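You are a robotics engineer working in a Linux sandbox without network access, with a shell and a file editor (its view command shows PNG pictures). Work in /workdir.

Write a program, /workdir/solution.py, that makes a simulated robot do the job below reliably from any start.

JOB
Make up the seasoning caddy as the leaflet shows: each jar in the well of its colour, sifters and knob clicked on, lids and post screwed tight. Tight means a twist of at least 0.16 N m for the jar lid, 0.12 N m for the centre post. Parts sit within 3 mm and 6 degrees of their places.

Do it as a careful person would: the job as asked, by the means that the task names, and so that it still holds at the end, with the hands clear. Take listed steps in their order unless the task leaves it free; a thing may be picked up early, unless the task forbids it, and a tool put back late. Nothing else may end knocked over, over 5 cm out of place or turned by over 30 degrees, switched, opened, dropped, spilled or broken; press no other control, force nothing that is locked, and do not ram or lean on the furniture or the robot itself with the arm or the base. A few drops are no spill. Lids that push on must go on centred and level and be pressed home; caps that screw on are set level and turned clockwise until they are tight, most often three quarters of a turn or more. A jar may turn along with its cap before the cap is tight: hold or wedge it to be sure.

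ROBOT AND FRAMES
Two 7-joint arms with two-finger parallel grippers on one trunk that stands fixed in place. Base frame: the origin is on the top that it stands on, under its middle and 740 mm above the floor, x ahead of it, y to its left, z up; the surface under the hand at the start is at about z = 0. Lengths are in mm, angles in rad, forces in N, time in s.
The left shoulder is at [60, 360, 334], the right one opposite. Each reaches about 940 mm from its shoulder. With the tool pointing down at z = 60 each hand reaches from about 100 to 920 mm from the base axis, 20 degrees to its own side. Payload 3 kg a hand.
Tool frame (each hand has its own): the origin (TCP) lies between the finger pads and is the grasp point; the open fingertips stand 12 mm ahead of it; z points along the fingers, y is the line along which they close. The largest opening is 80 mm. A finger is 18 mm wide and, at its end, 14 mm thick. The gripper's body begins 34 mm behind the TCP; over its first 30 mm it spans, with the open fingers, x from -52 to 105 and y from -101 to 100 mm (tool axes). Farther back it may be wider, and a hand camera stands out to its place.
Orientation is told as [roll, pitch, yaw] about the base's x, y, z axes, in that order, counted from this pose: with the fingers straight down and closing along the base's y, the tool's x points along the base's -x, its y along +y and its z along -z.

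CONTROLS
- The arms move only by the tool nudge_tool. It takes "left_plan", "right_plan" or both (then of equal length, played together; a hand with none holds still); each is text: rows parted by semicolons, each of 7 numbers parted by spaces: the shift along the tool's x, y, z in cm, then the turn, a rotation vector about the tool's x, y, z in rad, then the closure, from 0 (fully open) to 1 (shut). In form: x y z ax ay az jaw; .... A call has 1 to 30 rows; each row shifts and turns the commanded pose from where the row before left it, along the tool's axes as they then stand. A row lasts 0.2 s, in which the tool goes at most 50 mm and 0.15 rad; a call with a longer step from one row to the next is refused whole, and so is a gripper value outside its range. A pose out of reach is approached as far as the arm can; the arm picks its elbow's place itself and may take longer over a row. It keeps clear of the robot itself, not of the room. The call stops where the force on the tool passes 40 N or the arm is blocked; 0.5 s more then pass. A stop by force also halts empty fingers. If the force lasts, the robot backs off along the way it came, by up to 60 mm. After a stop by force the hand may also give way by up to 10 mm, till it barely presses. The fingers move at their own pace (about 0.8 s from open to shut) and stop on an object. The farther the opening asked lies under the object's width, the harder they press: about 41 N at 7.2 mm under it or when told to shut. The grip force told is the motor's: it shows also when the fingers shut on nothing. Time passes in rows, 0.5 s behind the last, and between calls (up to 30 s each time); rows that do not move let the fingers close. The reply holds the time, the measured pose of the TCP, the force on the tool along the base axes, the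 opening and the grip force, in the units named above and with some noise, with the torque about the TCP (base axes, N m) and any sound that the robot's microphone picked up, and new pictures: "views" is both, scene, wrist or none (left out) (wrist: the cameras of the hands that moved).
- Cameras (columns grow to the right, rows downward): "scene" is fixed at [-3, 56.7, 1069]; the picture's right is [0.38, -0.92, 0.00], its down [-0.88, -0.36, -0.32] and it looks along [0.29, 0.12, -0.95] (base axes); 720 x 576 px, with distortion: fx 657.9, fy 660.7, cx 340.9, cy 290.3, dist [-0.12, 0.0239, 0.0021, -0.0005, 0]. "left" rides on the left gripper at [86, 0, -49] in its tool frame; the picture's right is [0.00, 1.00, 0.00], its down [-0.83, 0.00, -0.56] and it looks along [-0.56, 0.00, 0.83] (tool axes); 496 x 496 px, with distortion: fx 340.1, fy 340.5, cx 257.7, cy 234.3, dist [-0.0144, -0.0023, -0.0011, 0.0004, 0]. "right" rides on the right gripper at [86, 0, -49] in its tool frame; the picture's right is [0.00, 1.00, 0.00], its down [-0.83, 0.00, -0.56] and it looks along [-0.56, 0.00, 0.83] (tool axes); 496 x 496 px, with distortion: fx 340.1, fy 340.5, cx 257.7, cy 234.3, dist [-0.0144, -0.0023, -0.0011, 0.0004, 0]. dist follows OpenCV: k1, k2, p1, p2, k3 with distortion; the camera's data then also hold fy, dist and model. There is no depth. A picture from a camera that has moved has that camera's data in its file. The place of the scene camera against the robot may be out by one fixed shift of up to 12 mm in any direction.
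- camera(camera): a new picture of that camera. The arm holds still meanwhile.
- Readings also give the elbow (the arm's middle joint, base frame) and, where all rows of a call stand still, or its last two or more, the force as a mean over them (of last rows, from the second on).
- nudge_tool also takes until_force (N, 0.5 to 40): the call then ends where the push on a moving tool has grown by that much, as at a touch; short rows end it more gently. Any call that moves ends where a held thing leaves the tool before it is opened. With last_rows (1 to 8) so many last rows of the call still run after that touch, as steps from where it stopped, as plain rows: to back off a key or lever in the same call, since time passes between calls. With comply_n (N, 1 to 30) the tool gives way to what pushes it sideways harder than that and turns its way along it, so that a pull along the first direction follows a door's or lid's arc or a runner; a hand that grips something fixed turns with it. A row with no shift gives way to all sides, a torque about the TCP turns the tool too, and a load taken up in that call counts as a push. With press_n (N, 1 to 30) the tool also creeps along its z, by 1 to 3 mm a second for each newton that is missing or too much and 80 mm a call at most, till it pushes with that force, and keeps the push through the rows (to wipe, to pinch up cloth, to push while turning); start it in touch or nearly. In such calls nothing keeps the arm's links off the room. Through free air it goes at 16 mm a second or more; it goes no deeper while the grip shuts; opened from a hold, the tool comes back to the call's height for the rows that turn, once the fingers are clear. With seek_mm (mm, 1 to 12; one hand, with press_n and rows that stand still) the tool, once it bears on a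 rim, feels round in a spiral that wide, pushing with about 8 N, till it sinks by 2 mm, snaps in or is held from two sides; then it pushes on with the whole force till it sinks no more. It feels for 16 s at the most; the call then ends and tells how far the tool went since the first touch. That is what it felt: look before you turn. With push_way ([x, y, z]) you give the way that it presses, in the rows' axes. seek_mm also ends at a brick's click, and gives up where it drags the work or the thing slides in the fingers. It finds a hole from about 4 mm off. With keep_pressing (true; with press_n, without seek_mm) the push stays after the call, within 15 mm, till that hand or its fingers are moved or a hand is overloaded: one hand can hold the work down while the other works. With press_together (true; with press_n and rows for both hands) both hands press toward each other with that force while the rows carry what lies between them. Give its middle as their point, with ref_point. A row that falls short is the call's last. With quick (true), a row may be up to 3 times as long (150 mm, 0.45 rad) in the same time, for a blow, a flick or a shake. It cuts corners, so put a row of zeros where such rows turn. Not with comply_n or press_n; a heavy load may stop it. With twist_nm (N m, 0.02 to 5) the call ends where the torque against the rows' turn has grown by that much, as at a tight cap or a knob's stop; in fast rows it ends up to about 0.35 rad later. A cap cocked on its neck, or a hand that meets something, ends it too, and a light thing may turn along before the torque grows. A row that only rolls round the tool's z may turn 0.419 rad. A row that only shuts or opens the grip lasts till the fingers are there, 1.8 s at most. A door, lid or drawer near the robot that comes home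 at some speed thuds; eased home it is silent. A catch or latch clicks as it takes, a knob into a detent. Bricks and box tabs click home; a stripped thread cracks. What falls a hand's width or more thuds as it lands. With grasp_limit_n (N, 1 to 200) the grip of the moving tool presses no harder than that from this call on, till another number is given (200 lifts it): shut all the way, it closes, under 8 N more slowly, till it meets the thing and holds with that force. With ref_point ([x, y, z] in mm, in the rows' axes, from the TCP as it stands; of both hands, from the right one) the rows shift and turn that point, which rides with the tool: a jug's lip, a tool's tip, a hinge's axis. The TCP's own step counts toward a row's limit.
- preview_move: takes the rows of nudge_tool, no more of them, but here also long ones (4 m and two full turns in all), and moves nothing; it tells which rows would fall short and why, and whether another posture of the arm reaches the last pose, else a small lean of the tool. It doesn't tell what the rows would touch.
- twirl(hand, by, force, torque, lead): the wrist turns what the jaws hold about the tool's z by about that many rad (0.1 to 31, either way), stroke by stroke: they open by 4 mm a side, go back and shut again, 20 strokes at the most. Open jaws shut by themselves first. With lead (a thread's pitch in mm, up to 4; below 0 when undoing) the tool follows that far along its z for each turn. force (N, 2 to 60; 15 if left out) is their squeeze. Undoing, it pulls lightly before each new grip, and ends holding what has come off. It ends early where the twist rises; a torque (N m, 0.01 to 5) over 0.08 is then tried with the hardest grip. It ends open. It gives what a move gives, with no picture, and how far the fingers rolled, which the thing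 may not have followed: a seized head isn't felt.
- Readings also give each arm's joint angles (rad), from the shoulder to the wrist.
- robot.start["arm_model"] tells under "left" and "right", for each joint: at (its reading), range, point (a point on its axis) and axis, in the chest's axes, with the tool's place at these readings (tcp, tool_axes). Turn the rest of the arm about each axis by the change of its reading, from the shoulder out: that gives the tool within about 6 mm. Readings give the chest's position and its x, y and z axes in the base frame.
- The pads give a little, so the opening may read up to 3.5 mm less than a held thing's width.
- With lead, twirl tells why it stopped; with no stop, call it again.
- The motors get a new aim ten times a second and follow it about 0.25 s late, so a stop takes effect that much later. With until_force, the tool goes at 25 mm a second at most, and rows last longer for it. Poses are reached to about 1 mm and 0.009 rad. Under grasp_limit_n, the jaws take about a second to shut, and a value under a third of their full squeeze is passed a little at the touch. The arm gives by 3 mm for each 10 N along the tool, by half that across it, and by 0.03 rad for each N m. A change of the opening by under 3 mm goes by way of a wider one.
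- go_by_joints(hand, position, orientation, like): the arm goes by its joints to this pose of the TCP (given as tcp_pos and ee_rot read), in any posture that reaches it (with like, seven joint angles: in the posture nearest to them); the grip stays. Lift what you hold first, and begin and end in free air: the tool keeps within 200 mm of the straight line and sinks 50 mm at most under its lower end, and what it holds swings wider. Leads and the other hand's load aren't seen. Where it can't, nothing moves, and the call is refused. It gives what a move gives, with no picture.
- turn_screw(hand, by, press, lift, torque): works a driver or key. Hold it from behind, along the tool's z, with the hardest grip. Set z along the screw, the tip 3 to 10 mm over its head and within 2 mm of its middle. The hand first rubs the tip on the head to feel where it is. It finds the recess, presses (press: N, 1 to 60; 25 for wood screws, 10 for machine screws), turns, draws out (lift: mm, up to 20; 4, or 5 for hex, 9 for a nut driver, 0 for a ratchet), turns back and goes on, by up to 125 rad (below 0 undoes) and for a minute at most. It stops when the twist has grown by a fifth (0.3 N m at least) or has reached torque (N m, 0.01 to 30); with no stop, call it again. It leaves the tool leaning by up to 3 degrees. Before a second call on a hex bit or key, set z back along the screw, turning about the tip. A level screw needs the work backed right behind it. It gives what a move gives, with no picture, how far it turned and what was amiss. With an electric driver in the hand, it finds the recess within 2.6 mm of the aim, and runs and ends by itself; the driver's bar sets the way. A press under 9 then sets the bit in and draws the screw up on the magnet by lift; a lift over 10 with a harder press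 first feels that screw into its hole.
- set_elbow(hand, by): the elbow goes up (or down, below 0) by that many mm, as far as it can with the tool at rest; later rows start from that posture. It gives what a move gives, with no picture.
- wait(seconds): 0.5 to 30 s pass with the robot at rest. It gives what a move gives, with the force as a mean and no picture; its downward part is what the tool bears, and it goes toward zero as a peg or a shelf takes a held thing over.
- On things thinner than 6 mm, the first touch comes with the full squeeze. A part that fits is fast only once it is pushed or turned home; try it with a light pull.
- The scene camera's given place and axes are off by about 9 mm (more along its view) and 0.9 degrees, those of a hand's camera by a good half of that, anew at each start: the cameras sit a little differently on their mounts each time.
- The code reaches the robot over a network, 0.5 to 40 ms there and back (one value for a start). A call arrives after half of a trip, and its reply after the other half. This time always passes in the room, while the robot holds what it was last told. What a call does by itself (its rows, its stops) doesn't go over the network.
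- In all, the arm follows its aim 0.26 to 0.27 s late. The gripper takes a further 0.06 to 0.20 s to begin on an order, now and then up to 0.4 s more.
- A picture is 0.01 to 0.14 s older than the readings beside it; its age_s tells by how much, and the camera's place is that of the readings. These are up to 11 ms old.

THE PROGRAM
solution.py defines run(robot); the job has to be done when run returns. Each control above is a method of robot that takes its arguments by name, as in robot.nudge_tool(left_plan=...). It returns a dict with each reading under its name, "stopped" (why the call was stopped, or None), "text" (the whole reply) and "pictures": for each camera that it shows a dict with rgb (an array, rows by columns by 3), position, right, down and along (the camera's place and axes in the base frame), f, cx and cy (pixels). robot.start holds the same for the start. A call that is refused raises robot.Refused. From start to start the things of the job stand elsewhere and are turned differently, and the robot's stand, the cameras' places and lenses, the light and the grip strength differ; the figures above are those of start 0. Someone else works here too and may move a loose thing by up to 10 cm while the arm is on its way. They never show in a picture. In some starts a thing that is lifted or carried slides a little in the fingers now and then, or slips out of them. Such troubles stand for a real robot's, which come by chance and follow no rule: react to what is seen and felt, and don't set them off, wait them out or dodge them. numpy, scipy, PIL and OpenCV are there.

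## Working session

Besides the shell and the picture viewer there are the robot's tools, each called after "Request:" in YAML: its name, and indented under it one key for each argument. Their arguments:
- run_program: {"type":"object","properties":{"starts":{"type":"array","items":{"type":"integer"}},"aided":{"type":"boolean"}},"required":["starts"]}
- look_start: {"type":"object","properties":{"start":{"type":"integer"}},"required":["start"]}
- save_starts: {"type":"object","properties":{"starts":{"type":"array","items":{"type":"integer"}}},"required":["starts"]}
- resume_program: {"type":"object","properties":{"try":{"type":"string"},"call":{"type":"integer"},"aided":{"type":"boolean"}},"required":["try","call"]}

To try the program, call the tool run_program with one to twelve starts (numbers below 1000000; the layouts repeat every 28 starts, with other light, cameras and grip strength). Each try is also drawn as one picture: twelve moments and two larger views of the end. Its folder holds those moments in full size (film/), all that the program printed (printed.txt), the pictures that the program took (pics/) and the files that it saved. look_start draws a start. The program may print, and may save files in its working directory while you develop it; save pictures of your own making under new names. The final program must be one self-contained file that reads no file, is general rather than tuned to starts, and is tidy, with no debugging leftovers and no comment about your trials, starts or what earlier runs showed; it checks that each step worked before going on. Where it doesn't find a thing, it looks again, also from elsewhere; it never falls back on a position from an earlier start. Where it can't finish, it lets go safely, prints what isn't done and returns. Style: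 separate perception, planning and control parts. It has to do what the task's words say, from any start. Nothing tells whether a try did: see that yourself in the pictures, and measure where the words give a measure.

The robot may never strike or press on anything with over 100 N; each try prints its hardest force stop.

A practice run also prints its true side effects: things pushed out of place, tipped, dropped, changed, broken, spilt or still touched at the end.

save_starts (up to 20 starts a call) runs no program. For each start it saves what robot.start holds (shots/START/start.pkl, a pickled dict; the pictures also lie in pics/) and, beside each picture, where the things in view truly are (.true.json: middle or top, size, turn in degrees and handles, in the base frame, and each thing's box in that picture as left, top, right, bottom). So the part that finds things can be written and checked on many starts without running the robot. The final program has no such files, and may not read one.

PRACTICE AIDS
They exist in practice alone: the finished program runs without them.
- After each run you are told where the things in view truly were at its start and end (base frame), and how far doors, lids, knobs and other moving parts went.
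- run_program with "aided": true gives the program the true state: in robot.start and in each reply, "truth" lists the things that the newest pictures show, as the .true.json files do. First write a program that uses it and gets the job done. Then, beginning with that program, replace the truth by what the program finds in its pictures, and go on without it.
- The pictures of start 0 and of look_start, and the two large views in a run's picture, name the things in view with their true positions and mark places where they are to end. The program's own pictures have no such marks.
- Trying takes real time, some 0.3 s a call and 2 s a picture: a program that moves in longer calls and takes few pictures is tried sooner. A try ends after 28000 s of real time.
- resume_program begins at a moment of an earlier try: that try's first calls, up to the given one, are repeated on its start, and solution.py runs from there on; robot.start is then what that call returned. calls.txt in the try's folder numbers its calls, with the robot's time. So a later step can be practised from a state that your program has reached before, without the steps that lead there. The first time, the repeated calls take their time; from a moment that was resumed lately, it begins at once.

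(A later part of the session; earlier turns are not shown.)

```bash
cd /workdir; cat src/s2e_scene.py src/s4a_look.py src/s7_job.py
```

```text
# ======================================================================================================
# Perception: all that is known of the scene
# ======================================================================================================

NEAR_WALLS = np.array([700.0, 540.0, -1300.0])      # back, left, right: counted as walls till more table is seen
IN_FINGERS = np.diag([2.5, 0.3, 2.5, 0.015, 0.08, 0.015])


class Scene:
    """The table, the parts and the other things on it."""

    def __init__(self, robot_balls, rng):
        self.rng, self.table, self.parts = rng, TableMap(), []
        taken = (robot_balls[:, :2] + robot_balls[:, 3:]).max(0) + 20
        self.walls = self.near_walls = np.r_[np.maximum(NEAR_WALLS[:2], taken), NEAR_WALLS[2]]
        self.floor = self.table.heights()
        self.leaflets = self.clutter = np.zeros((0, 3))

    @property
    def caddy(self):
        return next((part for part in self.parts if part.name == "caddy"), None)

    def lacking(self, name):
        return NEEDED[name] - sum(part.name == name for part in self.parts)

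    def loose(self, name):
        return [part for part in self.parts if part.name == name and not part.base]

    def open_seats(self, kind):
        return [seat for seat in seats_for(kind, self.parts)
                if not any(part.name == seat.name and part.base is seat.base for part in self.parts)]

    def pile(self, part):
        """A part and all that is mounted on it, from the bottom up."""
        return sorted((other for other in self.parts if part in other.stack()), key=lambda other: len(other.stack()))

    def slack_parts(self):
        return [part for part in self.parts if part.slack]

    def points(self, without=()):
        """Points on everything that stands on the table."""
        return np.concatenate([self.leaflets, self.clutter] + [p.cloud() for p in self.parts if p not in without])

    def sights(self, views, without=()):
        balls = np.concatenate([np.zeros((0, 4))] + [part.balls() for part in self.parts if part not in without])
        return [(view, view.depth_with(balls)) for view in views]

    def floors_near(self, point, reach=32):
        """The heights on which a loose part may stand about here."""
        if length(point[:2] - self.caddy.pose[:2, 3]) < self.caddy.shape.half_width:
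            return np.array([CADDY_TOP])
        return np.unique(self.table.lookup(self.floor, point[:2] + reach * grid([-1, 0, 1], [-1, 0, 1])))

    def free_spots(self, without=()):
        """Middles of level, empty patches of the table, and how far the nearest thing is from each."""
        (back, left, right), cells, patch = self.table.extent(), self.table.cells[:, :2], np.ones((11, 11))
        seen = ndimage.binary_erosion(ndimage.binary_closing(self.table.floors() >= 0, patch), patch)
        level = ndimage.minimum_filter(self.floor, 11) == ndimage.maximum_filter(self.floor, 11)
        inside = ((cells > [100, right + 100]) & (cells < [back - 130, left - 130])).all(1)
        spots = np.c_[cells, self.floor.ravel()][(seen & level).ravel() & inside]
        return spots, cKDTree(np.r_[self.points(without), STAND][:, :2]).query(spots[:, :2])[0]

    def move(self, part, pose):
        """Gives a part a new pose; what is mounted on it goes along."""
        motion = pose @ inverse(part.pose)
        for other in self.pile(part):
            other.pose = motion @ other.pose

    def map_table(self, views):
        """Takes the cameras' colour casts, the table's plan and its walls from these views."""
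        for cached in (colour_features, background, evidence, floor_shares):
            cached.cache_clear()
        for camera in {view.camera for view in views}:
            camera.cast = colour_cast([view for view in views if view.camera is camera])
        self.table = TableMap()
        for view in views:
            self.table.add(view, view.fixed_depth)
        self.walls = np.r_[np.maximum(self.near_walls[:2], self.table.extent()[:2]), NEAR_WALLS[2]]
        self.floor = self.table.heights()

    def map_leaflets(self, views):
        poses = find_leaflets(views, self.table.extent(), self.rng)
        self.leaflets = np.concatenate([np.zeros((0, 3))] + [leaflet_points(pose) for pose in poses])
        for view in views:
            view.fixed_depth = view.depth_with(balls_at(self.leaflets, 8))

    def map_clutter(self, views):
        self.clutter = find_clutter(self.sights(views), self.table.extent())
        self._clear_clutter(self.parts)

    def _clear_clutter(self, parts):
        """Forgets the clutter that these parts account for."""
        for part in parts:
            self.clutter = self.clutter[cKDTree(part.cloud()[:, :2]).query(self.clutter[:, :2])[0] > 24]

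    def _cells(self, around, reach):
        back, left, right = self.table.extent()
        low, high = np.array([-60, right]), np.array([back, left])
        if around is not None:
            low, high = np.maximum(low, around[:2] - reach), np.minimum(high, around[:2] + reach)
        xs, ys = (np.arange(first, max(last, first + 12), 6) for first, last in zip(low, high))
        return grid(xs, ys).reshape(len(xs), -1, 2)

    def find_caddy(self, views):
        """Looks for the caddy anywhere in these views; tells whether it is there."""
        sights, best = self.sights(views), (0.0, None)
        for spot in likely_places("caddy", sights, self._cells(None, 0), np.array([300, 0]))[:8]:
            starts = shift(np.r_[spot, 0]) @ rot_z(np.arange(36) * TURN / 36) @ inverse(well_pose("purple"))
            starts[:, 2, 3], near = 0, in_sight(np.r_[spot, 25], sights, 6)
            caddy = Part("caddy", search_caddy(starts, [(SHAPES["caddy"], np.eye(4))], near, self.rng), near)
            best = max(best, (grade(caddy, near, SLIDING, FROM_AFAR), caddy), key=lambda fit: fit[0])
        self.parts += [best[1]] if best[1] else []
        return best[1] is not None

    def refind_caddy(self, views, reach):
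        """Looks for the caddy, with its jars, within `reach` of its last place; tells whether it is there."""
        caddy = self.caddy
        jars = [part for part in self.parts if part.base is caddy and part.kind == "jar"]
        members = [(part.shape, inverse(caddy.pose) @ part.pose) for part in [caddy] + jars]
        steps = np.arange(-reach, reach + 1, 12)
        x, y, yaw = grid(steps, steps, np.linspace(-1, 1, 7) * reach / 200).T
        sights = self.sights(views, self.pile(caddy))
        self.move(caddy, search_caddy(shift(np.c_[x, y, 0 * x]) @ caddy.pose @ rot_z(yaw), members, sights, self.rng))
        caddy.sights = self.sights(views, [caddy])
        fitted = Part("caddy", caddy.pose)
        value = grade(fitted, caddy.sights, SLIDING, FROM_CLOSE)
        self.move(caddy, fitted.pose)
        return value > 0

    def find(self, name, views, around=None, reach=0.0):
        """Looks for the lacking loose parts of a name, anywhere or within `reach` of a place.

        The farther from the caddy something lies, the better it has to match to count as a part of its kit.
        """
        sights, fits, lacking = self.sights(views), [], self.lacking(name)
        expected = self.caddy.middle if around is None else around
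        for spot in likely_places(name, sights, self._cells(around, reach), expected)[:lacking + 9]:
            if sum(value > 0.5 for value, _ in fits) >= lacking:
                break
            value, part = identify(name, spot, sights, self.floors_near(spot), self.rng)
            if part and not under_stand(part.middle) and not any(overlap(part, p) for p in self.parts):
                value -= max(0, length(part.middle - self.caddy.middle) - 620) / 400
                rivals = [fit for fit in fits if overlap(part, fit[1])]
                if all(value > fit[0] for fit in rivals):
                    fits = [fit for fit in fits if fit not in rivals] + [(value, part)]
        found = [part for value, part in sorted(fits, key=lambda fit: -fit[0])[:lacking] if value > 0.15]
        self.parts += found
        self._clear_clutter(found)
        return found

    def confirm(self, part, view):
        """Whether a close view shows a part about where it is believed to be; if so it refines the pose.

        A loose part has to match the better, the less the view is backed by earlier ones.
        """
        sights, fixed = self.sights([view], part.stack()[:-1] or [part]), part.base or part is self.caddy
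        trial, floors = Part(part.name, part.pose, sights), self.floors_near(part.middle)

        def fit(reaches):
            return grade(trial, trial.sights, SLIDING, reaches) if fixed else settle(trial, floors, reaches)

        value = fit(FROM_CLOSE)
        change = length(trial.middle - part.middle)
        backed = sum(is_close(earlier, part) for earlier, _ in part.sights) > 1 and change < 5
        if value < (0 if fixed or backed else 0.5 if change > 3 or part.kind == "knob" else 0.2):
            return False
        if part.sights and change < (1.5 if fixed else 5):
            trial.sights = sights + part.sights[:3]
            fit(FROM_AFAR)
        if not part.shape.square and part is not self.caddy:
            trial.pose[:3, :3] = (turned_onto(part.pose[:3, 2], trial.pose[:3, 2]) @ part.pose)[:3, :3]
        part.sights = trial.sights
        self.move(part, trial.pose)
        return True

    def calibrate(self, views, cameras):
        """Refines how the cameras sit, together with the places of the level parts."""
        parts = [part for part in self.parts if part.stands and part.kind in ("caddy", "sifter", "lid")]
        for part in parts:
            part.sights = in_sight(part.middle, self.sights(views, [part]), 8)
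        for _ in range(2):
            fit_edges({part: part.sights for part in parts}, {part: SLIDING for part in parts}, cameras)
        for part in self.parts:
            if part is not self.caddy:
                part.sights = in_sight(part.middle, self.sights(views, [part]), 5) or part.sights
                settle(part, self.floors_near(part.middle), FROM_AFAR)


def overlap(part, other):
    """Whether two fits claim the same room."""
    return other.shape.contains(place(inverse(other.pose), part.cloud()), 2).mean() > 0.1 or (
        length(part.middle - other.middle) < 20)


def held_pose(name, pose, view, tool, may_have_slid=True):
    """Where a view shows a part that was last held at this pose; both poses are in the tool frame.

    If it isn't clearly there, it may have slid down between the pads or swung round them.
    """
    spread, fits = np.kron(np.eye(2), tool[:3, :3]) @ IN_FINGERS, []
    down = unit(-tool[2, :3] * [1, 0, 1])
    for slide, swing in product(np.arange(0, SHAPES[name].height / 3 + 4, 5), (0, 0.25, -0.25)):
        part = Part(name, tool @ rot_y(swing) @ shift(slide * down) @ pose)
        support = fit_edges({part: [(view, view.fixed_depth)]}, {part: spread}, reaches=FROM_CLOSE)[part]
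        fits.append((support - 0.15 * bool(fits), inverse(tool) @ part.pose))
        if fits[0][0] > 0.75 or not may_have_slid:
            break
    return max(fits, key=lambda fit: fit[0])[1]
def plan_look(room, mount, target, distance, near, opening, seen_from=(), pitches=(0, 0.3, 0.6, 0.9, 1.2),
              floor=60.0, steep=0.3):
    """Postures (best first, with costs) from which the hand's camera shows the target, if possible anew."""
    yaw, pitch = grid(np.arange(24) * TURN / 24, pitches).T
    turn = rot_z(yaw) @ rot_y(pitch) @ TOOL_DOWN
    ray = (turn @ mount)[:, :3, :3] @ unit(np.array([0, -0.06, 1]))
    eyes = target - distance * ray
    tools = shift(eyes - (turn @ mount)[:, :3, 3]) @ turn
    lowest = carry_balls(tools, hand_balls(opening)) @ [0, 0, 1, -1]
    usable = np.flatnonzero((lowest.min(1) > floor) & (room.hand_gap(tools, opening) > 22)
                            & room.sight(eyes, target, 62))
    cost, joints = room.best_postures(tools[usable], near)
    cost += steep * np.arccos(-ray[usable, 2])
    for eye in seen_from:
        cost += 6 * np.maximum(0, 0.8 - np.arccos(np.clip(ray[usable] @ unit(target - eye), -1, 1)))
    return [(cost[i], joints[i]) for i in np.argsort(cost)[:4] if np.isfinite(cost[i])]


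def plan_rest(room):
    """Postures in which an arm is out of the other's way: high, drawn in, turned to its own side."""
    side = np.sign(room.arm.shoulder[1])
    bearing = side * np.radians(np.arange(80, -21, -10))
    tools = shift(room.arm.shoulder * [1, 1, 0]) @ rot_z(bearing) @ shift([340, 0, 470]) @ TOOL_DOWN
    cost, joints = room.best_postures(tools)
    free = np.isfinite(cost) & (room.hand_gap(tools, 80) > 30)
    return list(joints[free][:3])




# ======================================================================================================
# The job
# ======================================================================================================

STEPS = ("jar", "sifter", "lid", "post", "knob")        # the leaflet's order
PATIENCE = 15                                           # setbacks that one of these steps may have


class Job(Fitter):
    """Makes up the caddy, and recovers from what goes wrong on the way."""

    def __init__(self, robot):
        super().__init__(robot)
        self.last_seen = {}         # where a part of some name went missing

    def carry_out(self, move):
        self.pick(move.part, move.pick)
        if move.seat:
            self.mount(move.seat, move.puts)
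        elif move.puts:
            self.set_down(move.puts)
        else:
            self.turn_over()
            self.set_down()

    def advance(self, kind):
        """Makes one move towards filling the seats for a kind of part."""
        scene, planner = self.scene, self.planner
        seats = scene.open_seats(kind)
        if scene.slack_parts():
            return self.tighten(scene.slack_parts()[0])
        puts = {key: holds for key in product(HANDS, seats) if (holds := planner.seat_holds(*key))}
        in_reach = {seat for _, seat in puts}
        last_handle = kind == "lid" and len(in_reach) == 1 and (len(seats) > 1 or not planner.middle_in_reach())
        if last_handle and (turn := planner.caddy_move(seats)):
            return self.move_caddy(*turn)
        for name in {seat.name for seat in in_reach}:
            if not scene.loose(name) or name in self.last_seen:
                return self.search(name, self.last_seen.pop(name, None))
        if move := planner.next_move(puts):
            return self.carry_out(move)
        if len(in_reach) < len(seats) and (turn := planner.caddy_move([s for s in seats if s not in in_reach])):
            return self.move_caddy(*turn)
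        stuck = [part for part in scene.parts if not part.base and part.name in {seat.name for seat in in_reach}]
        for part in stuck:
            if hold := planner.shove(part):
                return self.search(part.name, self.shove(part, hold))
        raise Stuck(stuck[self.rng.integers(len(stuck))]) if stuck else Trouble(f"no place for a {kind} is in reach")

    def recover(self, trouble):
        """Frees the hands after a setback, and looks for what has gone missing."""
        if self.load:
            hand, part = self.load.hand, self.load.part
            self.rig.wait()
            try:
                self.check_load()
                self.set_down()
            except Dropped as drop:
                self.last_seen[part.name], self.load = drop.spot, None
                self.rig.set_opening(hand, OPENING[part.kind])
        if isinstance(trouble, Missing):
            part = trouble.part
            if self.scene.caddy in part.stack():
                self.find_caddy_again(108)
            else:
                self.scene.parts.remove(part)
                self.last_seen[part.name] = part.middle

    def fit_all(self, kind):
        setbacks, trouble = 0, None
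        for _ in range(40):
            try:
                if trouble:
                    self.recover(trouble)
                    trouble = None
                if not self.scene.open_seats(kind) and not self.scene.slack_parts():
                    return
                self.advance(kind)
            except (Trouble, ValueError, IndexError) as setback:
                print(f"Setback: {setback}")
                setbacks, trouble = setbacks + (4 if isinstance(setback, Stuck) else 1), trouble or setback
                if setbacks > PATIENCE:
                    break
        raise Trouble(f"the {kind} step was given up")

    def withdraw(self):
        """Puts down what is held and takes both hands clear."""
        for action in [self.set_down] * bool(self.load) + [partial(self.park, hand) for hand in HANDS]:
            try:
                action()
            except (Trouble, Unsafe) as trouble:
                print(f"While withdrawing: {trouble}")

    def report(self):
        mounted = [part.name for part in self.scene.parts if part.base and not part.slack]
        undone = [f"{NEEDED[name] - mounted.count(name)} x {name}" for name in SEARCH_ORDER
                  if mounted.count(name) < NEEDED[name]]
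        print("Not fitted: " + ", ".join(undone) if undone else "The caddy is made up.")


def run(robot):
    job = Job(robot)
    try:
        job.survey()
        for kind in STEPS:
            job.fit_all(kind)
    except (Trouble, Unsafe) as trouble:
        print(f"Stopped: {trouble}")
    finally:
        job.withdraw()
        job.report()
```

```bash
cd /workdir; cat src/s3_arm.py
```

```text
# ======================================================================================================
# Planning: the arms and the room that they move in
# ======================================================================================================

JOINT_RANGE = np.array([[-2.862, 2.862], [-1.727, 1.727], [-2.862, 2.862], [0.105, 3.036],
                        [-2.862, 2.862], [-0.575, 3.124], [-3.647, 2.076]])
USUAL_RANGE = np.array([[-2.8, 2.8], [-1.05, 1.68], [-1.5, 1.5], [0.4, 2.99],      # the arm doesn't foul itself
                        [-1.45, 1.45], [0.08, 3.08], [-3.6, 2.03]])
UPPER_ARM, FOREARM, WRIST = np.array([[82.5, 0, 316], [-82.5, 0, 384], [-88, 0, 207]])
SHOULDER = {"left": np.array([60.0, 360, 334]), "right": np.array([60.0, -360, 334])}

# Balls (x, y, z, radius) that fill each link of the right arm in its own frame, and the hand in the tool frame.
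LINK_BALLS = [np.array(balls, float) for balls in (
    [(0, -80, 0, 55), (0, -30, 0, 58), (0, 0, -120, 60), (0, 0, -180, 60), (0, -35, -65, 58)],
    [(0, 30, 0, 58), (0, 80, 0, 55), (0, 35, 65, 58), (0, 0, 120, 58), (0, 0, 170, 57)],
    [(0, 0, 216, 58), (25, 15, 262, 55), (82, 60, 316, 54), (82, 20, 316, 54)],
    [(0, -20, 0, 54), (0, -60, 0, 54), (-82, 0, 100, 57), (-55, -18, 40, 56), (-82, 0, 55, 55)],
    [(0, 30, 0, 48), (0, 82, 0, 48), (0, 0, -225, 55), (0, 45, -180, 42), (0, 78, -135, 32),
     (0, 88, -95, 30), (0, 92, -55, 32)],
    [(0, -9, 0, 48), (-45, 0, 0, 45), (-88, 0, -38, 45), (-88, 0, 0, 45), (-88, 0, 35, 45),
     (-88, 0, 75, 45)])]
LINK_OF_BALL = np.concatenate([[link] * len(balls) for link, balls in enumerate(LINK_BALLS)])
HAND_BALLS = np.concatenate([
    grid([0], np.linspace(-76, 76, 7), [-76], [28]),                    # body
    grid([-14, 14], np.linspace(-90, 90, 13), [-45], [11]),             # its front edges
    grid([-38, 38], [-22, 0, 22], [-58, -85], [15]),                    # camera bracket
    grid([0], [-62, 62], [-125], [28]),                                 # grip on the last link
    [(93, 0, -64, 19), (66, 0, -76, 13), (55, 0, -125, 28)]])           # camera and its stalk
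FINGER_BALLS = np.concatenate([grid([-4, 4], [5, 9], [7], [5]), grid([-2, 2], [8], [-3], [8]),
                               [(0, 10, -14, 10), (0, 13, -26, 13)]])


def hand_balls(opening):
    finger = FINGER_BALLS + [0, opening / 2, 0, 0]
    return np.concatenate([HAND_BALLS, finger, finger * [1, -1, 1, 1]])


def ball_gap(first, second):
    """Smallest distance between two sets of balls, for each entry of their leading axes."""
    apart = length(first[..., :, None, :3] - second[..., None, :, :3])
    return (apart - first[..., :, None, 3] - second[..., None, :, 3]).min((-1, -2))


def joint_margin(joints, limits=JOINT_RANGE):
    return np.minimum(joints - limits[:, 0], limits[:, 1] - joints)


def awkwardness(joints):
    """Cost of a posture: joints near their ends, a swung-out elbow, a twisted or stretched arm."""
    near_end = np.maximum(0, 0.3 - joint_margin(joints)) ** 2 @ [20, 20, 20, 8, 20, 20, 20]
    stretched = 12 * np.maximum(0, 1.05 - joints[..., 3]) ** 2
    return near_end + stretched + 0.6 * abs(joints[..., 2]) + 0.25 * joints[..., 4] ** 2


class Arm:
    """Kinematics of one arm.  All methods take stacks of postures or poses."""

    def __init__(self, hand):
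        self.hand = hand
        self.shoulder = SHOULDER[hand]
        mirror = 1 if hand == "right" else -1
        self.sign = np.array([mirror, 1, mirror, 1, mirror, 1, mirror])
        self.link_balls = [balls * [1, mirror, 1, 1] for balls in LINK_BALLS]

    def frames(self, joints):
        angles = joints * self.sign
        frame, frames = shift(self.shoulder), []
        for index, offset in enumerate([None, None, None, UPPER_ARM, FOREARM, None, WRIST]):
            if offset is not None:
                frame = frame @ shift(offset)
            frame = frame @ (rot_y if index % 2 else rot_z)(angles[..., index])
            frames.append(frame)
        return frames

    def tool(self, joints):
        return self.frames(joints)[-1]

    def balls(self, joints):
        """The balls of the links, and the tool's pose."""
        frames = self.frames(joints)
        return np.concatenate([carry_balls(f, b) for f, b in zip(frames, self.link_balls)], -2), frames[-1]

    def follow(self, joints, tools):
        """The postures that the robot's own least-motion control takes along a row of tool poses."""
        path, margin = [], np.minimum(joint_margin(joints) - 0.003, 0.02)
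        for target in tools:
            for _ in range(3):
                frames = np.array(self.frames(joints))
                tool = frames[-1]
                axes = frames[np.arange(7), :3, [2, 1, 2, 1, 2, 1, 2]] * self.sign[:, None]
                jacobian = np.hstack([np.cross(axes, tool[:3, 3] - frames[:, :3, 3]) / 1000, axes]).T
                error = np.r_[(target[:3, 3] - tool[:3, 3]) / 1000, untwist(target @ inverse(tool))[3:]]
                joints = joints + jacobian.T @ np.linalg.solve(jacobian @ jacobian.T + 1e-5 * np.eye(6), error)
            if length(error[:3]) > 5e-4 or (joint_margin(joints) < margin).any():
                break
            path.append(joints)
        return np.array(path).reshape(-1, 7)

    def postures(self, tools, samples=96):
        """Postures that reach the tool poses, as the pose's index and the joint angles of each."""
        last = np.linspace(*USUAL_RANGE[6], samples + 2)[1:-1] * self.sign[6]
        wrist = tools[:, None, :3, :3] @ rot_z(-last)[:, :3, :3]
        reach = tools[:, None, :3, 3] - wrist @ WRIST - self.shoulder
        upper, fore = length(UPPER_ARM), length(FOREARM)
        bend = ((reach ** 2).sum(-1) - upper ** 2 - fore ** 2) / (2 * upper * fore)
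        index, sample = np.nonzero(abs(bend) < 1)
        wrist, reach, t7 = wrist[index, sample], reach[index, sample], last[sample]
        t4 = np.arctan2(82.5, 316) + np.arctan2(82.5, 384) + np.arccos(bend[index, sample])
        from_forearm = FOREARM + rot_y(-t4)[:, :3, :3] @ UPPER_ARM
        from_wrist = np.einsum("nji,nj->ni", wrist, reach)
        sine = -from_wrist[:, 1] / from_forearm[:, 0]
        t5 = np.arcsin(np.clip(sine, -1, 1))
        t6 = (np.arctan2(from_forearm[:, 0] * np.cos(t5), from_forearm[:, 2])
              - np.arctan2(from_wrist[:, 0], from_wrist[:, 2]))
        t6 = wrap(t6 - 1.27) + 1.27
        arm = wrist @ (rot_y(-t6) @ rot_z(-t5) @ rot_y(-t4))[:, :3, :3]
        way = np.where(arm[:, 2, 0] < 0, 1, -1)         # whether the upper arm leans forwards or backwards
        t1, t3 = np.arctan2(way * arm[:, 1, 2], way * arm[:, 0, 2]), np.arctan2(way * arm[:, 2, 1], abs(arm[:, 2, 0]))
        t2 = way * np.arccos(np.clip(arm[:, 2, 2], -1, 1))
        joints = np.stack([t1, t2, t3, t4, t5, t6, t7], 1) * self.sign
        good = (abs(sine) <= 1) & (joint_margin(joints, USUAL_RANGE).min(1) > 0)
        return index[good], joints[good]


ARMS = {hand: Arm(hand) for hand in HANDS}


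def other_hand(hand):
    return HANDS[1 - HANDS.index(hand)]


def stand_points():
    """Points on the robot's fixed parts: the feet of the arms, and the mast with its bracket."""
    angle = np.linspace(0, TURN, 80, endpoint=False)
    cos, sin = np.cos(angle), np.sin(angle)
    feet, mast = [], []
    for z in np.arange(0, 221, 10):
        front, back, side = (np.interp(z, [10, 20, 70, 140], sizes)
                             for sizes in ([74, 68, 63, 58], [156, 135, 125, 60], [84, 72, 66, 58]))
        ring = np.c_[np.where(cos > 0, front, back) * cos, side * sin * (1 + 0.35 * np.maximum(0, -cos)), 0 * cos]
        feet += [ring + [*shoulder[:2], z] for shoulder in SHOULDER.values()]
    for z in np.arange(0, 1000, 10):
        radius = 54 if z < 80 else 24
        mast.append(np.c_[radius * cos - 0.28 * max(0, z - 100), radius * sin, z + 0 * cos][::4])
    mast += [np.c_[radius * cos, radius * sin, 75 + 0 * cos][::3] for radius in (32, 43)]
    mast.append(grid(np.arange(-140, 85, 8), np.arange(-30, 31, 10), [80, 95, 110]))
    return np.concatenate(feet), np.concatenate(mast)


FEET, MAST = stand_points()
STAND = np.r_[FEET, MAST]
STAND_TREE = cKDTree(STAND)
KEEP_OUT = cKDTree(FEET - np.sign(FEET) * [0, 9, 0])    # the feet of the arms as the robot's own control sees them
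BERTH = 36.0                                            # how far it keeps a hand off; low fingers may come nearer
LAMP_DEPTH, LAMP_FOOT = 210.0, 770.0                    # lamps stand out from the back wall, above some height


def under_stand(point):
    return length(STAND[STAND[:, 2] < 141, :2] - point[:2]).min() < 12


class Room:
    """Everything that one arm must keep off: table, walls, things, the robot itself."""

    FAR = 45.0

    def __init__(self, hand, points, walls, other_joints, barred=(), link_berth=20.0, floor=BOARD):
        self.arm, self.barred, self.link_berth, self.floor = ARMS[hand], barred, link_berth, floor
        self.things = cKDTree(np.concatenate([points, [[0, 0, -1e4]]]), balanced_tree=False)
        self.walls = walls
        self.other = None
        if other_joints is not None:
            links, tool = ARMS[other_hand(hand)].balls(other_joints)
            self.other = np.concatenate([links, carry_balls(tool, hand_balls(80)[::3] + [0, 0, 0, 8])])
            self.other[:, 3] += 45

    def _gaps(self, tree, balls, berth=0.0):
        apart, _ = tree.query(balls[..., :3], distance_upper_bound=self.FAR + berth + balls[..., 3].max(initial=0))
        return apart - balls[..., 3] - berth

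    def gap(self, balls):
        """Free distance around each set of balls, the table top left aside."""
        back, left, right = self.walls
        x, y, z, radius = np.moveaxis(balls, -1, 0)
        lamps = np.maximum(back - LAMP_DEPTH - x, LAMP_FOOT - z)
        walls = np.min([back - x, lamps, left - y, y - right], 0) - radius - 10
        gaps = np.minimum(self._gaps(self.things, balls), self._gaps(STAND_TREE, balls, 2))
        return np.minimum(np.minimum(gaps, walls).min(-1), self.FAR)

    def hand_gap(self, tools, opening):
        balls, body = carry_balls(tools, hand_balls(opening)), slice(len(HAND_BALLS))
        above_table = (balls[..., 2] - balls[..., 3])[..., body].min(-1) - self.floor
        kept_off = self._gaps(KEEP_OUT, balls, BERTH)
        kept_off = np.where(tools[..., 2, 3] < 26, kept_off[..., body].min(-1), kept_off.min(-1))
        return np.min([self.gap(balls), above_table, kept_off], 0)

    def arm_gap(self, joints):
        """Free distance around the links, and between the arm, its hand and the rest of the robot."""
        links, tool = self.arm.balls(joints)
        hand = carry_balls(tool, np.r_[HAND_BALLS[::2], HAND_BALLS[-3:-2], [(0, 40, 0, 12), (0, -40, 0, 12)]])
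        column = links[..., LINK_OF_BALL <= 1, :]
        moving, outer = links[..., LINK_OF_BALL >= 2, :], links[..., LINK_OF_BALL >= 4, :]
        gaps = [self.gap(moving) - self.link_berth, (moving[..., 2] - moving[..., 3]).min(-1) - 20,
                ball_gap(outer, column) - 30, ball_gap(hand, column) - BERTH + 6,
                ball_gap(hand, links[..., (LINK_OF_BALL >= 2) & (LINK_OF_BALL <= 4), :]) + 12]
        if self.other is not None:
            gaps.append(ball_gap(np.concatenate([moving, hand], -2), self.other))
        return np.min(gaps, 0)

    def free_path(self, joints, tools, opening):
        """The postures along a row of tool poses, as far as the arm can follow it without touching anything."""
        path = self.arm.follow(joints, tools)
        if not len(path):
            return path
        gaps = np.array([self.arm_gap(np.r_[[joints], path]) + 3,
                         self.hand_gap(np.r_[[self.arm.tool(joints)], tools[:len(path)]], opening)])
        free = (gaps[:, 1:] > np.minimum(gaps[:, :1] - 1, 0)).all(0)
        return path[:np.argmin(np.r_[free, False])]

    def best_postures(self, tools, near=None, tries=3):
        """For each tool pose the least awkward posture with free links: its cost (inf if none), its angles."""
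        costs, chosen = np.full(len(tools), np.inf), np.zeros((len(tools), 7))
        index, joints = self.arm.postures(tools)
        cost = awkwardness(joints)
        if near is not None:
            cost = cost + 0.5 * abs(joints - near).max(1)
        for posture in self.barred:
            cost = cost + 15 * (abs(joints - posture).max(1) < 0.3)
        for _ in range(tries):
            if not len(index):
                break
            order = np.lexsort((cost, index))
            first = order[np.r_[True, np.diff(index[order]) > 0]]
            gap = self.arm_gap(joints[first])
            free = first[gap > 0]
            costs[index[free]] = cost[free] + np.maximum(0, 20 - gap[gap > 0]) / 20
            chosen[index] = np.where(np.isinf(costs[index])[:, None], 0, chosen[index])
            chosen[index[first]] = joints[first]
            keep = np.isinf(costs[index]) & (abs(joints - chosen[index]).max(1) > 0.35)
            index, joints, cost = index[keep], joints[keep], cost[keep]
        return costs, chosen

    def sight(self, eyes, target, skip):
        """Whether nothing stands between each eye and the target; `skip` mm round the target don't count."""
        reach = length(eyes - target)[:, None]
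        along = skip + (reach - skip) * np.linspace(0, 1, 24)
        points = target + unit(eyes - target)[:, None] * along[..., None]
        balls = np.concatenate([points, np.zeros(along.shape + (1,))], -1)
        columns = np.min([length(points[..., :2] - s[:2]).min(1) for s in SHOULDER.values()], 0)
        return (self._gaps(self.things, balls).min(1) > 10) & (self._gaps(STAND_TREE, balls).min(1) > 10) & (
            columns > 75)


class Route:
    """Finds a way through joint space that rises just clear of loose things and keeps off all that is known."""

    def __init__(self, room, start, goal, opening, load, cruise, shunned, rng):
        self.room, self.opening, self.load, self.cruise, self.rng = room, opening, load, cruise, rng
        self.ends = np.array([start, goal])
        self.shunned = [joints for joints in shunned if abs(self.ends - joints).max(1).min() > 0.25]
        self.end_tools = room.arm.tool(self.ends)
        self.end_gaps, self.end_heights = self._measure(self.ends)[:2]

    def _measure(self, joints):
        tools = self.room.arm.tool(joints)
        hand = hand_balls(self.opening)
        balls = carry_balls(tools, hand if self.load is None else np.concatenate([hand, self.load]))
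        gaps = np.minimum(self.room.gap(balls), self.room.arm_gap(joints) + 12)
        gaps = np.minimum(gaps, self.room.hand_gap(tools, self.opening) + 4)
        return gaps, (balls[..., 2] - balls[..., 3]).min(-1), tools

    def _free(self, joints, margin, slope):
        """Whether each posture is free.  Near the two ends less room will do, as they have less."""
        gaps, heights, tools = self._measure(joints)
        for posture in self.shunned:
            gaps[abs(joints - posture).max(1) < 0.25] = -np.inf
        offsets = tools[:, None, :3, 3] - self.end_tools[:, :3, 3]
        gap_needed = (np.minimum(self.end_gaps, 8) - 2.5 + 0.01 * margin * length(offsets)).min(1)
        height_needed = (self.end_heights - 8 + slope * np.maximum(0, length(offsets[..., :2]) - 15)).min(1)
        return (gaps > np.minimum(gap_needed, margin)) & (heights > np.minimum(height_needed, self.cruise))

    def _leg_free(self, first, second, margin, slope):
        steps = int(abs(second - first) @ [24, 24, 14, 18, 10, 10, 5]) + 3
        return self._free(np.linspace(first, second, steps)[1:-1], margin, slope).all()

    def _levelled(self, joints, heights):
        """These postures with the hand raised or lowered to some heights, as far as it will go."""
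        _, now, tools = self._measure(joints)
        return [posture for start, tool, rise in zip(joints, tools, heights - now)
                for posture in self.room.arm.follow(start, straight(tool, rise * UP))[-1:]]

    def _above(self, end, most):
        """Postures straight above one end of the way."""
        rise = np.arange(1, 9) * 35.0
        joints = self.room.arm.follow(self.ends[end], shift(rise[:, None] * UP) @ self.end_tools[end])
        joints = joints[:np.argmin(np.r_[joint_margin(joints, USUAL_RANGE).min(1) > -0.7, False])]
        enough = np.searchsorted(rise, self.cruise + 10 - self.end_heights[end])
        return [joints[i] for i in sorted({min(i, len(joints) - 1) for i in (enough, enough + 2, 7)[:most]}) if i >= 0]

    def _escape(self, end, margin, slope):
        """A chain of postures that leads from one end of the way into open room."""
        chain = [self.ends[end]]
        for _ in range(4):
            joints = chain[-1] + self.rng.normal(0, 0.25, (60, 7))
            joints = joints[(joint_margin(joints).min(1) > 0.05) & self._free(joints, margin, slope)]
            gaps, heights, _ = self._measure(joints)
            merit = np.minimum(gaps, 40) / 10 + np.minimum(heights, 300) / 50 - awkwardness(joints)
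            chain += islice((step for step in joints[np.argsort(-merit)[:8]]
                             if self._leg_free(chain[-1], step, margin, slope)), 1)
        return chain[1:]

    def _random(self, count):
        mix = self.rng.uniform(0, 1, (count, 1))
        joints = self.ends[0] * mix + self.ends[1] * (1 - mix)
        joints += self.rng.normal([0, -0.4, 0, -0.35, 0, 0.3, 0], [0.4, 0.3, 0.25, 0.3, 0.3, 0.3, 0.4], (count, 7))
        joints = np.clip(joints, USUAL_RANGE[:, 0] + 0.15, USUAL_RANGE[:, 1] - 0.15)
        return [*joints[::3], *self._levelled(joints, self.cruise + self.rng.uniform(20, 180, count))]

    def _search(self, nodes, margin, slope):
        """Shortest way from the first node to the second; legs are checked only when they are needed."""
        needless_rise = np.maximum(0, self._measure(nodes)[1] - max(self.cruise, *self.end_heights) - 30)
        cost = abs(nodes[:, None] - nodes).max(-1) + 0.4 + needless_rise / (400 if self.load is None else 100)
        queue, reached = [(0.0, 0.0, 0, 0)], {}
        while queue:
            _, so_far, node, before = heapq.heappop(queue)
            if node in reached or node and not self._leg_free(nodes[before], nodes[node], margin, slope):
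                continue
            reached[node] = reached.get(before, []) + [nodes[node]]
            if node == 1:
                return reached[node]
            for after in set(range(len(nodes))) - set(reached):
                total = so_far + cost[node, after]
                heapq.heappush(queue, (total + (after != 1) * cost[after, 1], total, after, node))
        return None

    def find(self):
        """The postures to go through, near enough to each other for the robot to go straight; or none."""
        between = self._levelled(np.linspace(*self.ends, 7)[1:-1], self.cruise + 40)
        for count, margin, slope in ((0, 20, 1.2), (16, 16, 0.8), (48, 10, 0.2)):
            above = [joints for end in (0, 1) for joints in self._above(end, 3 if count else 2)]
            escapes = [joints for end in (0, 1) if count for joints in self._escape(end, margin, slope)]
            extra = np.array(between + above + escapes + self._random(count)).reshape(-1, 7)
            nodes = np.concatenate([self.ends, extra[self._free(extra, margin, slope)]])
            way = self._search(nodes, margin, slope)
            if way:
                return [joints for first, second in zip(way, way[1:])
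                        for joints in np.linspace(first, second, int(abs(second - first)[:6].max() / 1.1) + 2)[1:]]
        return []
```

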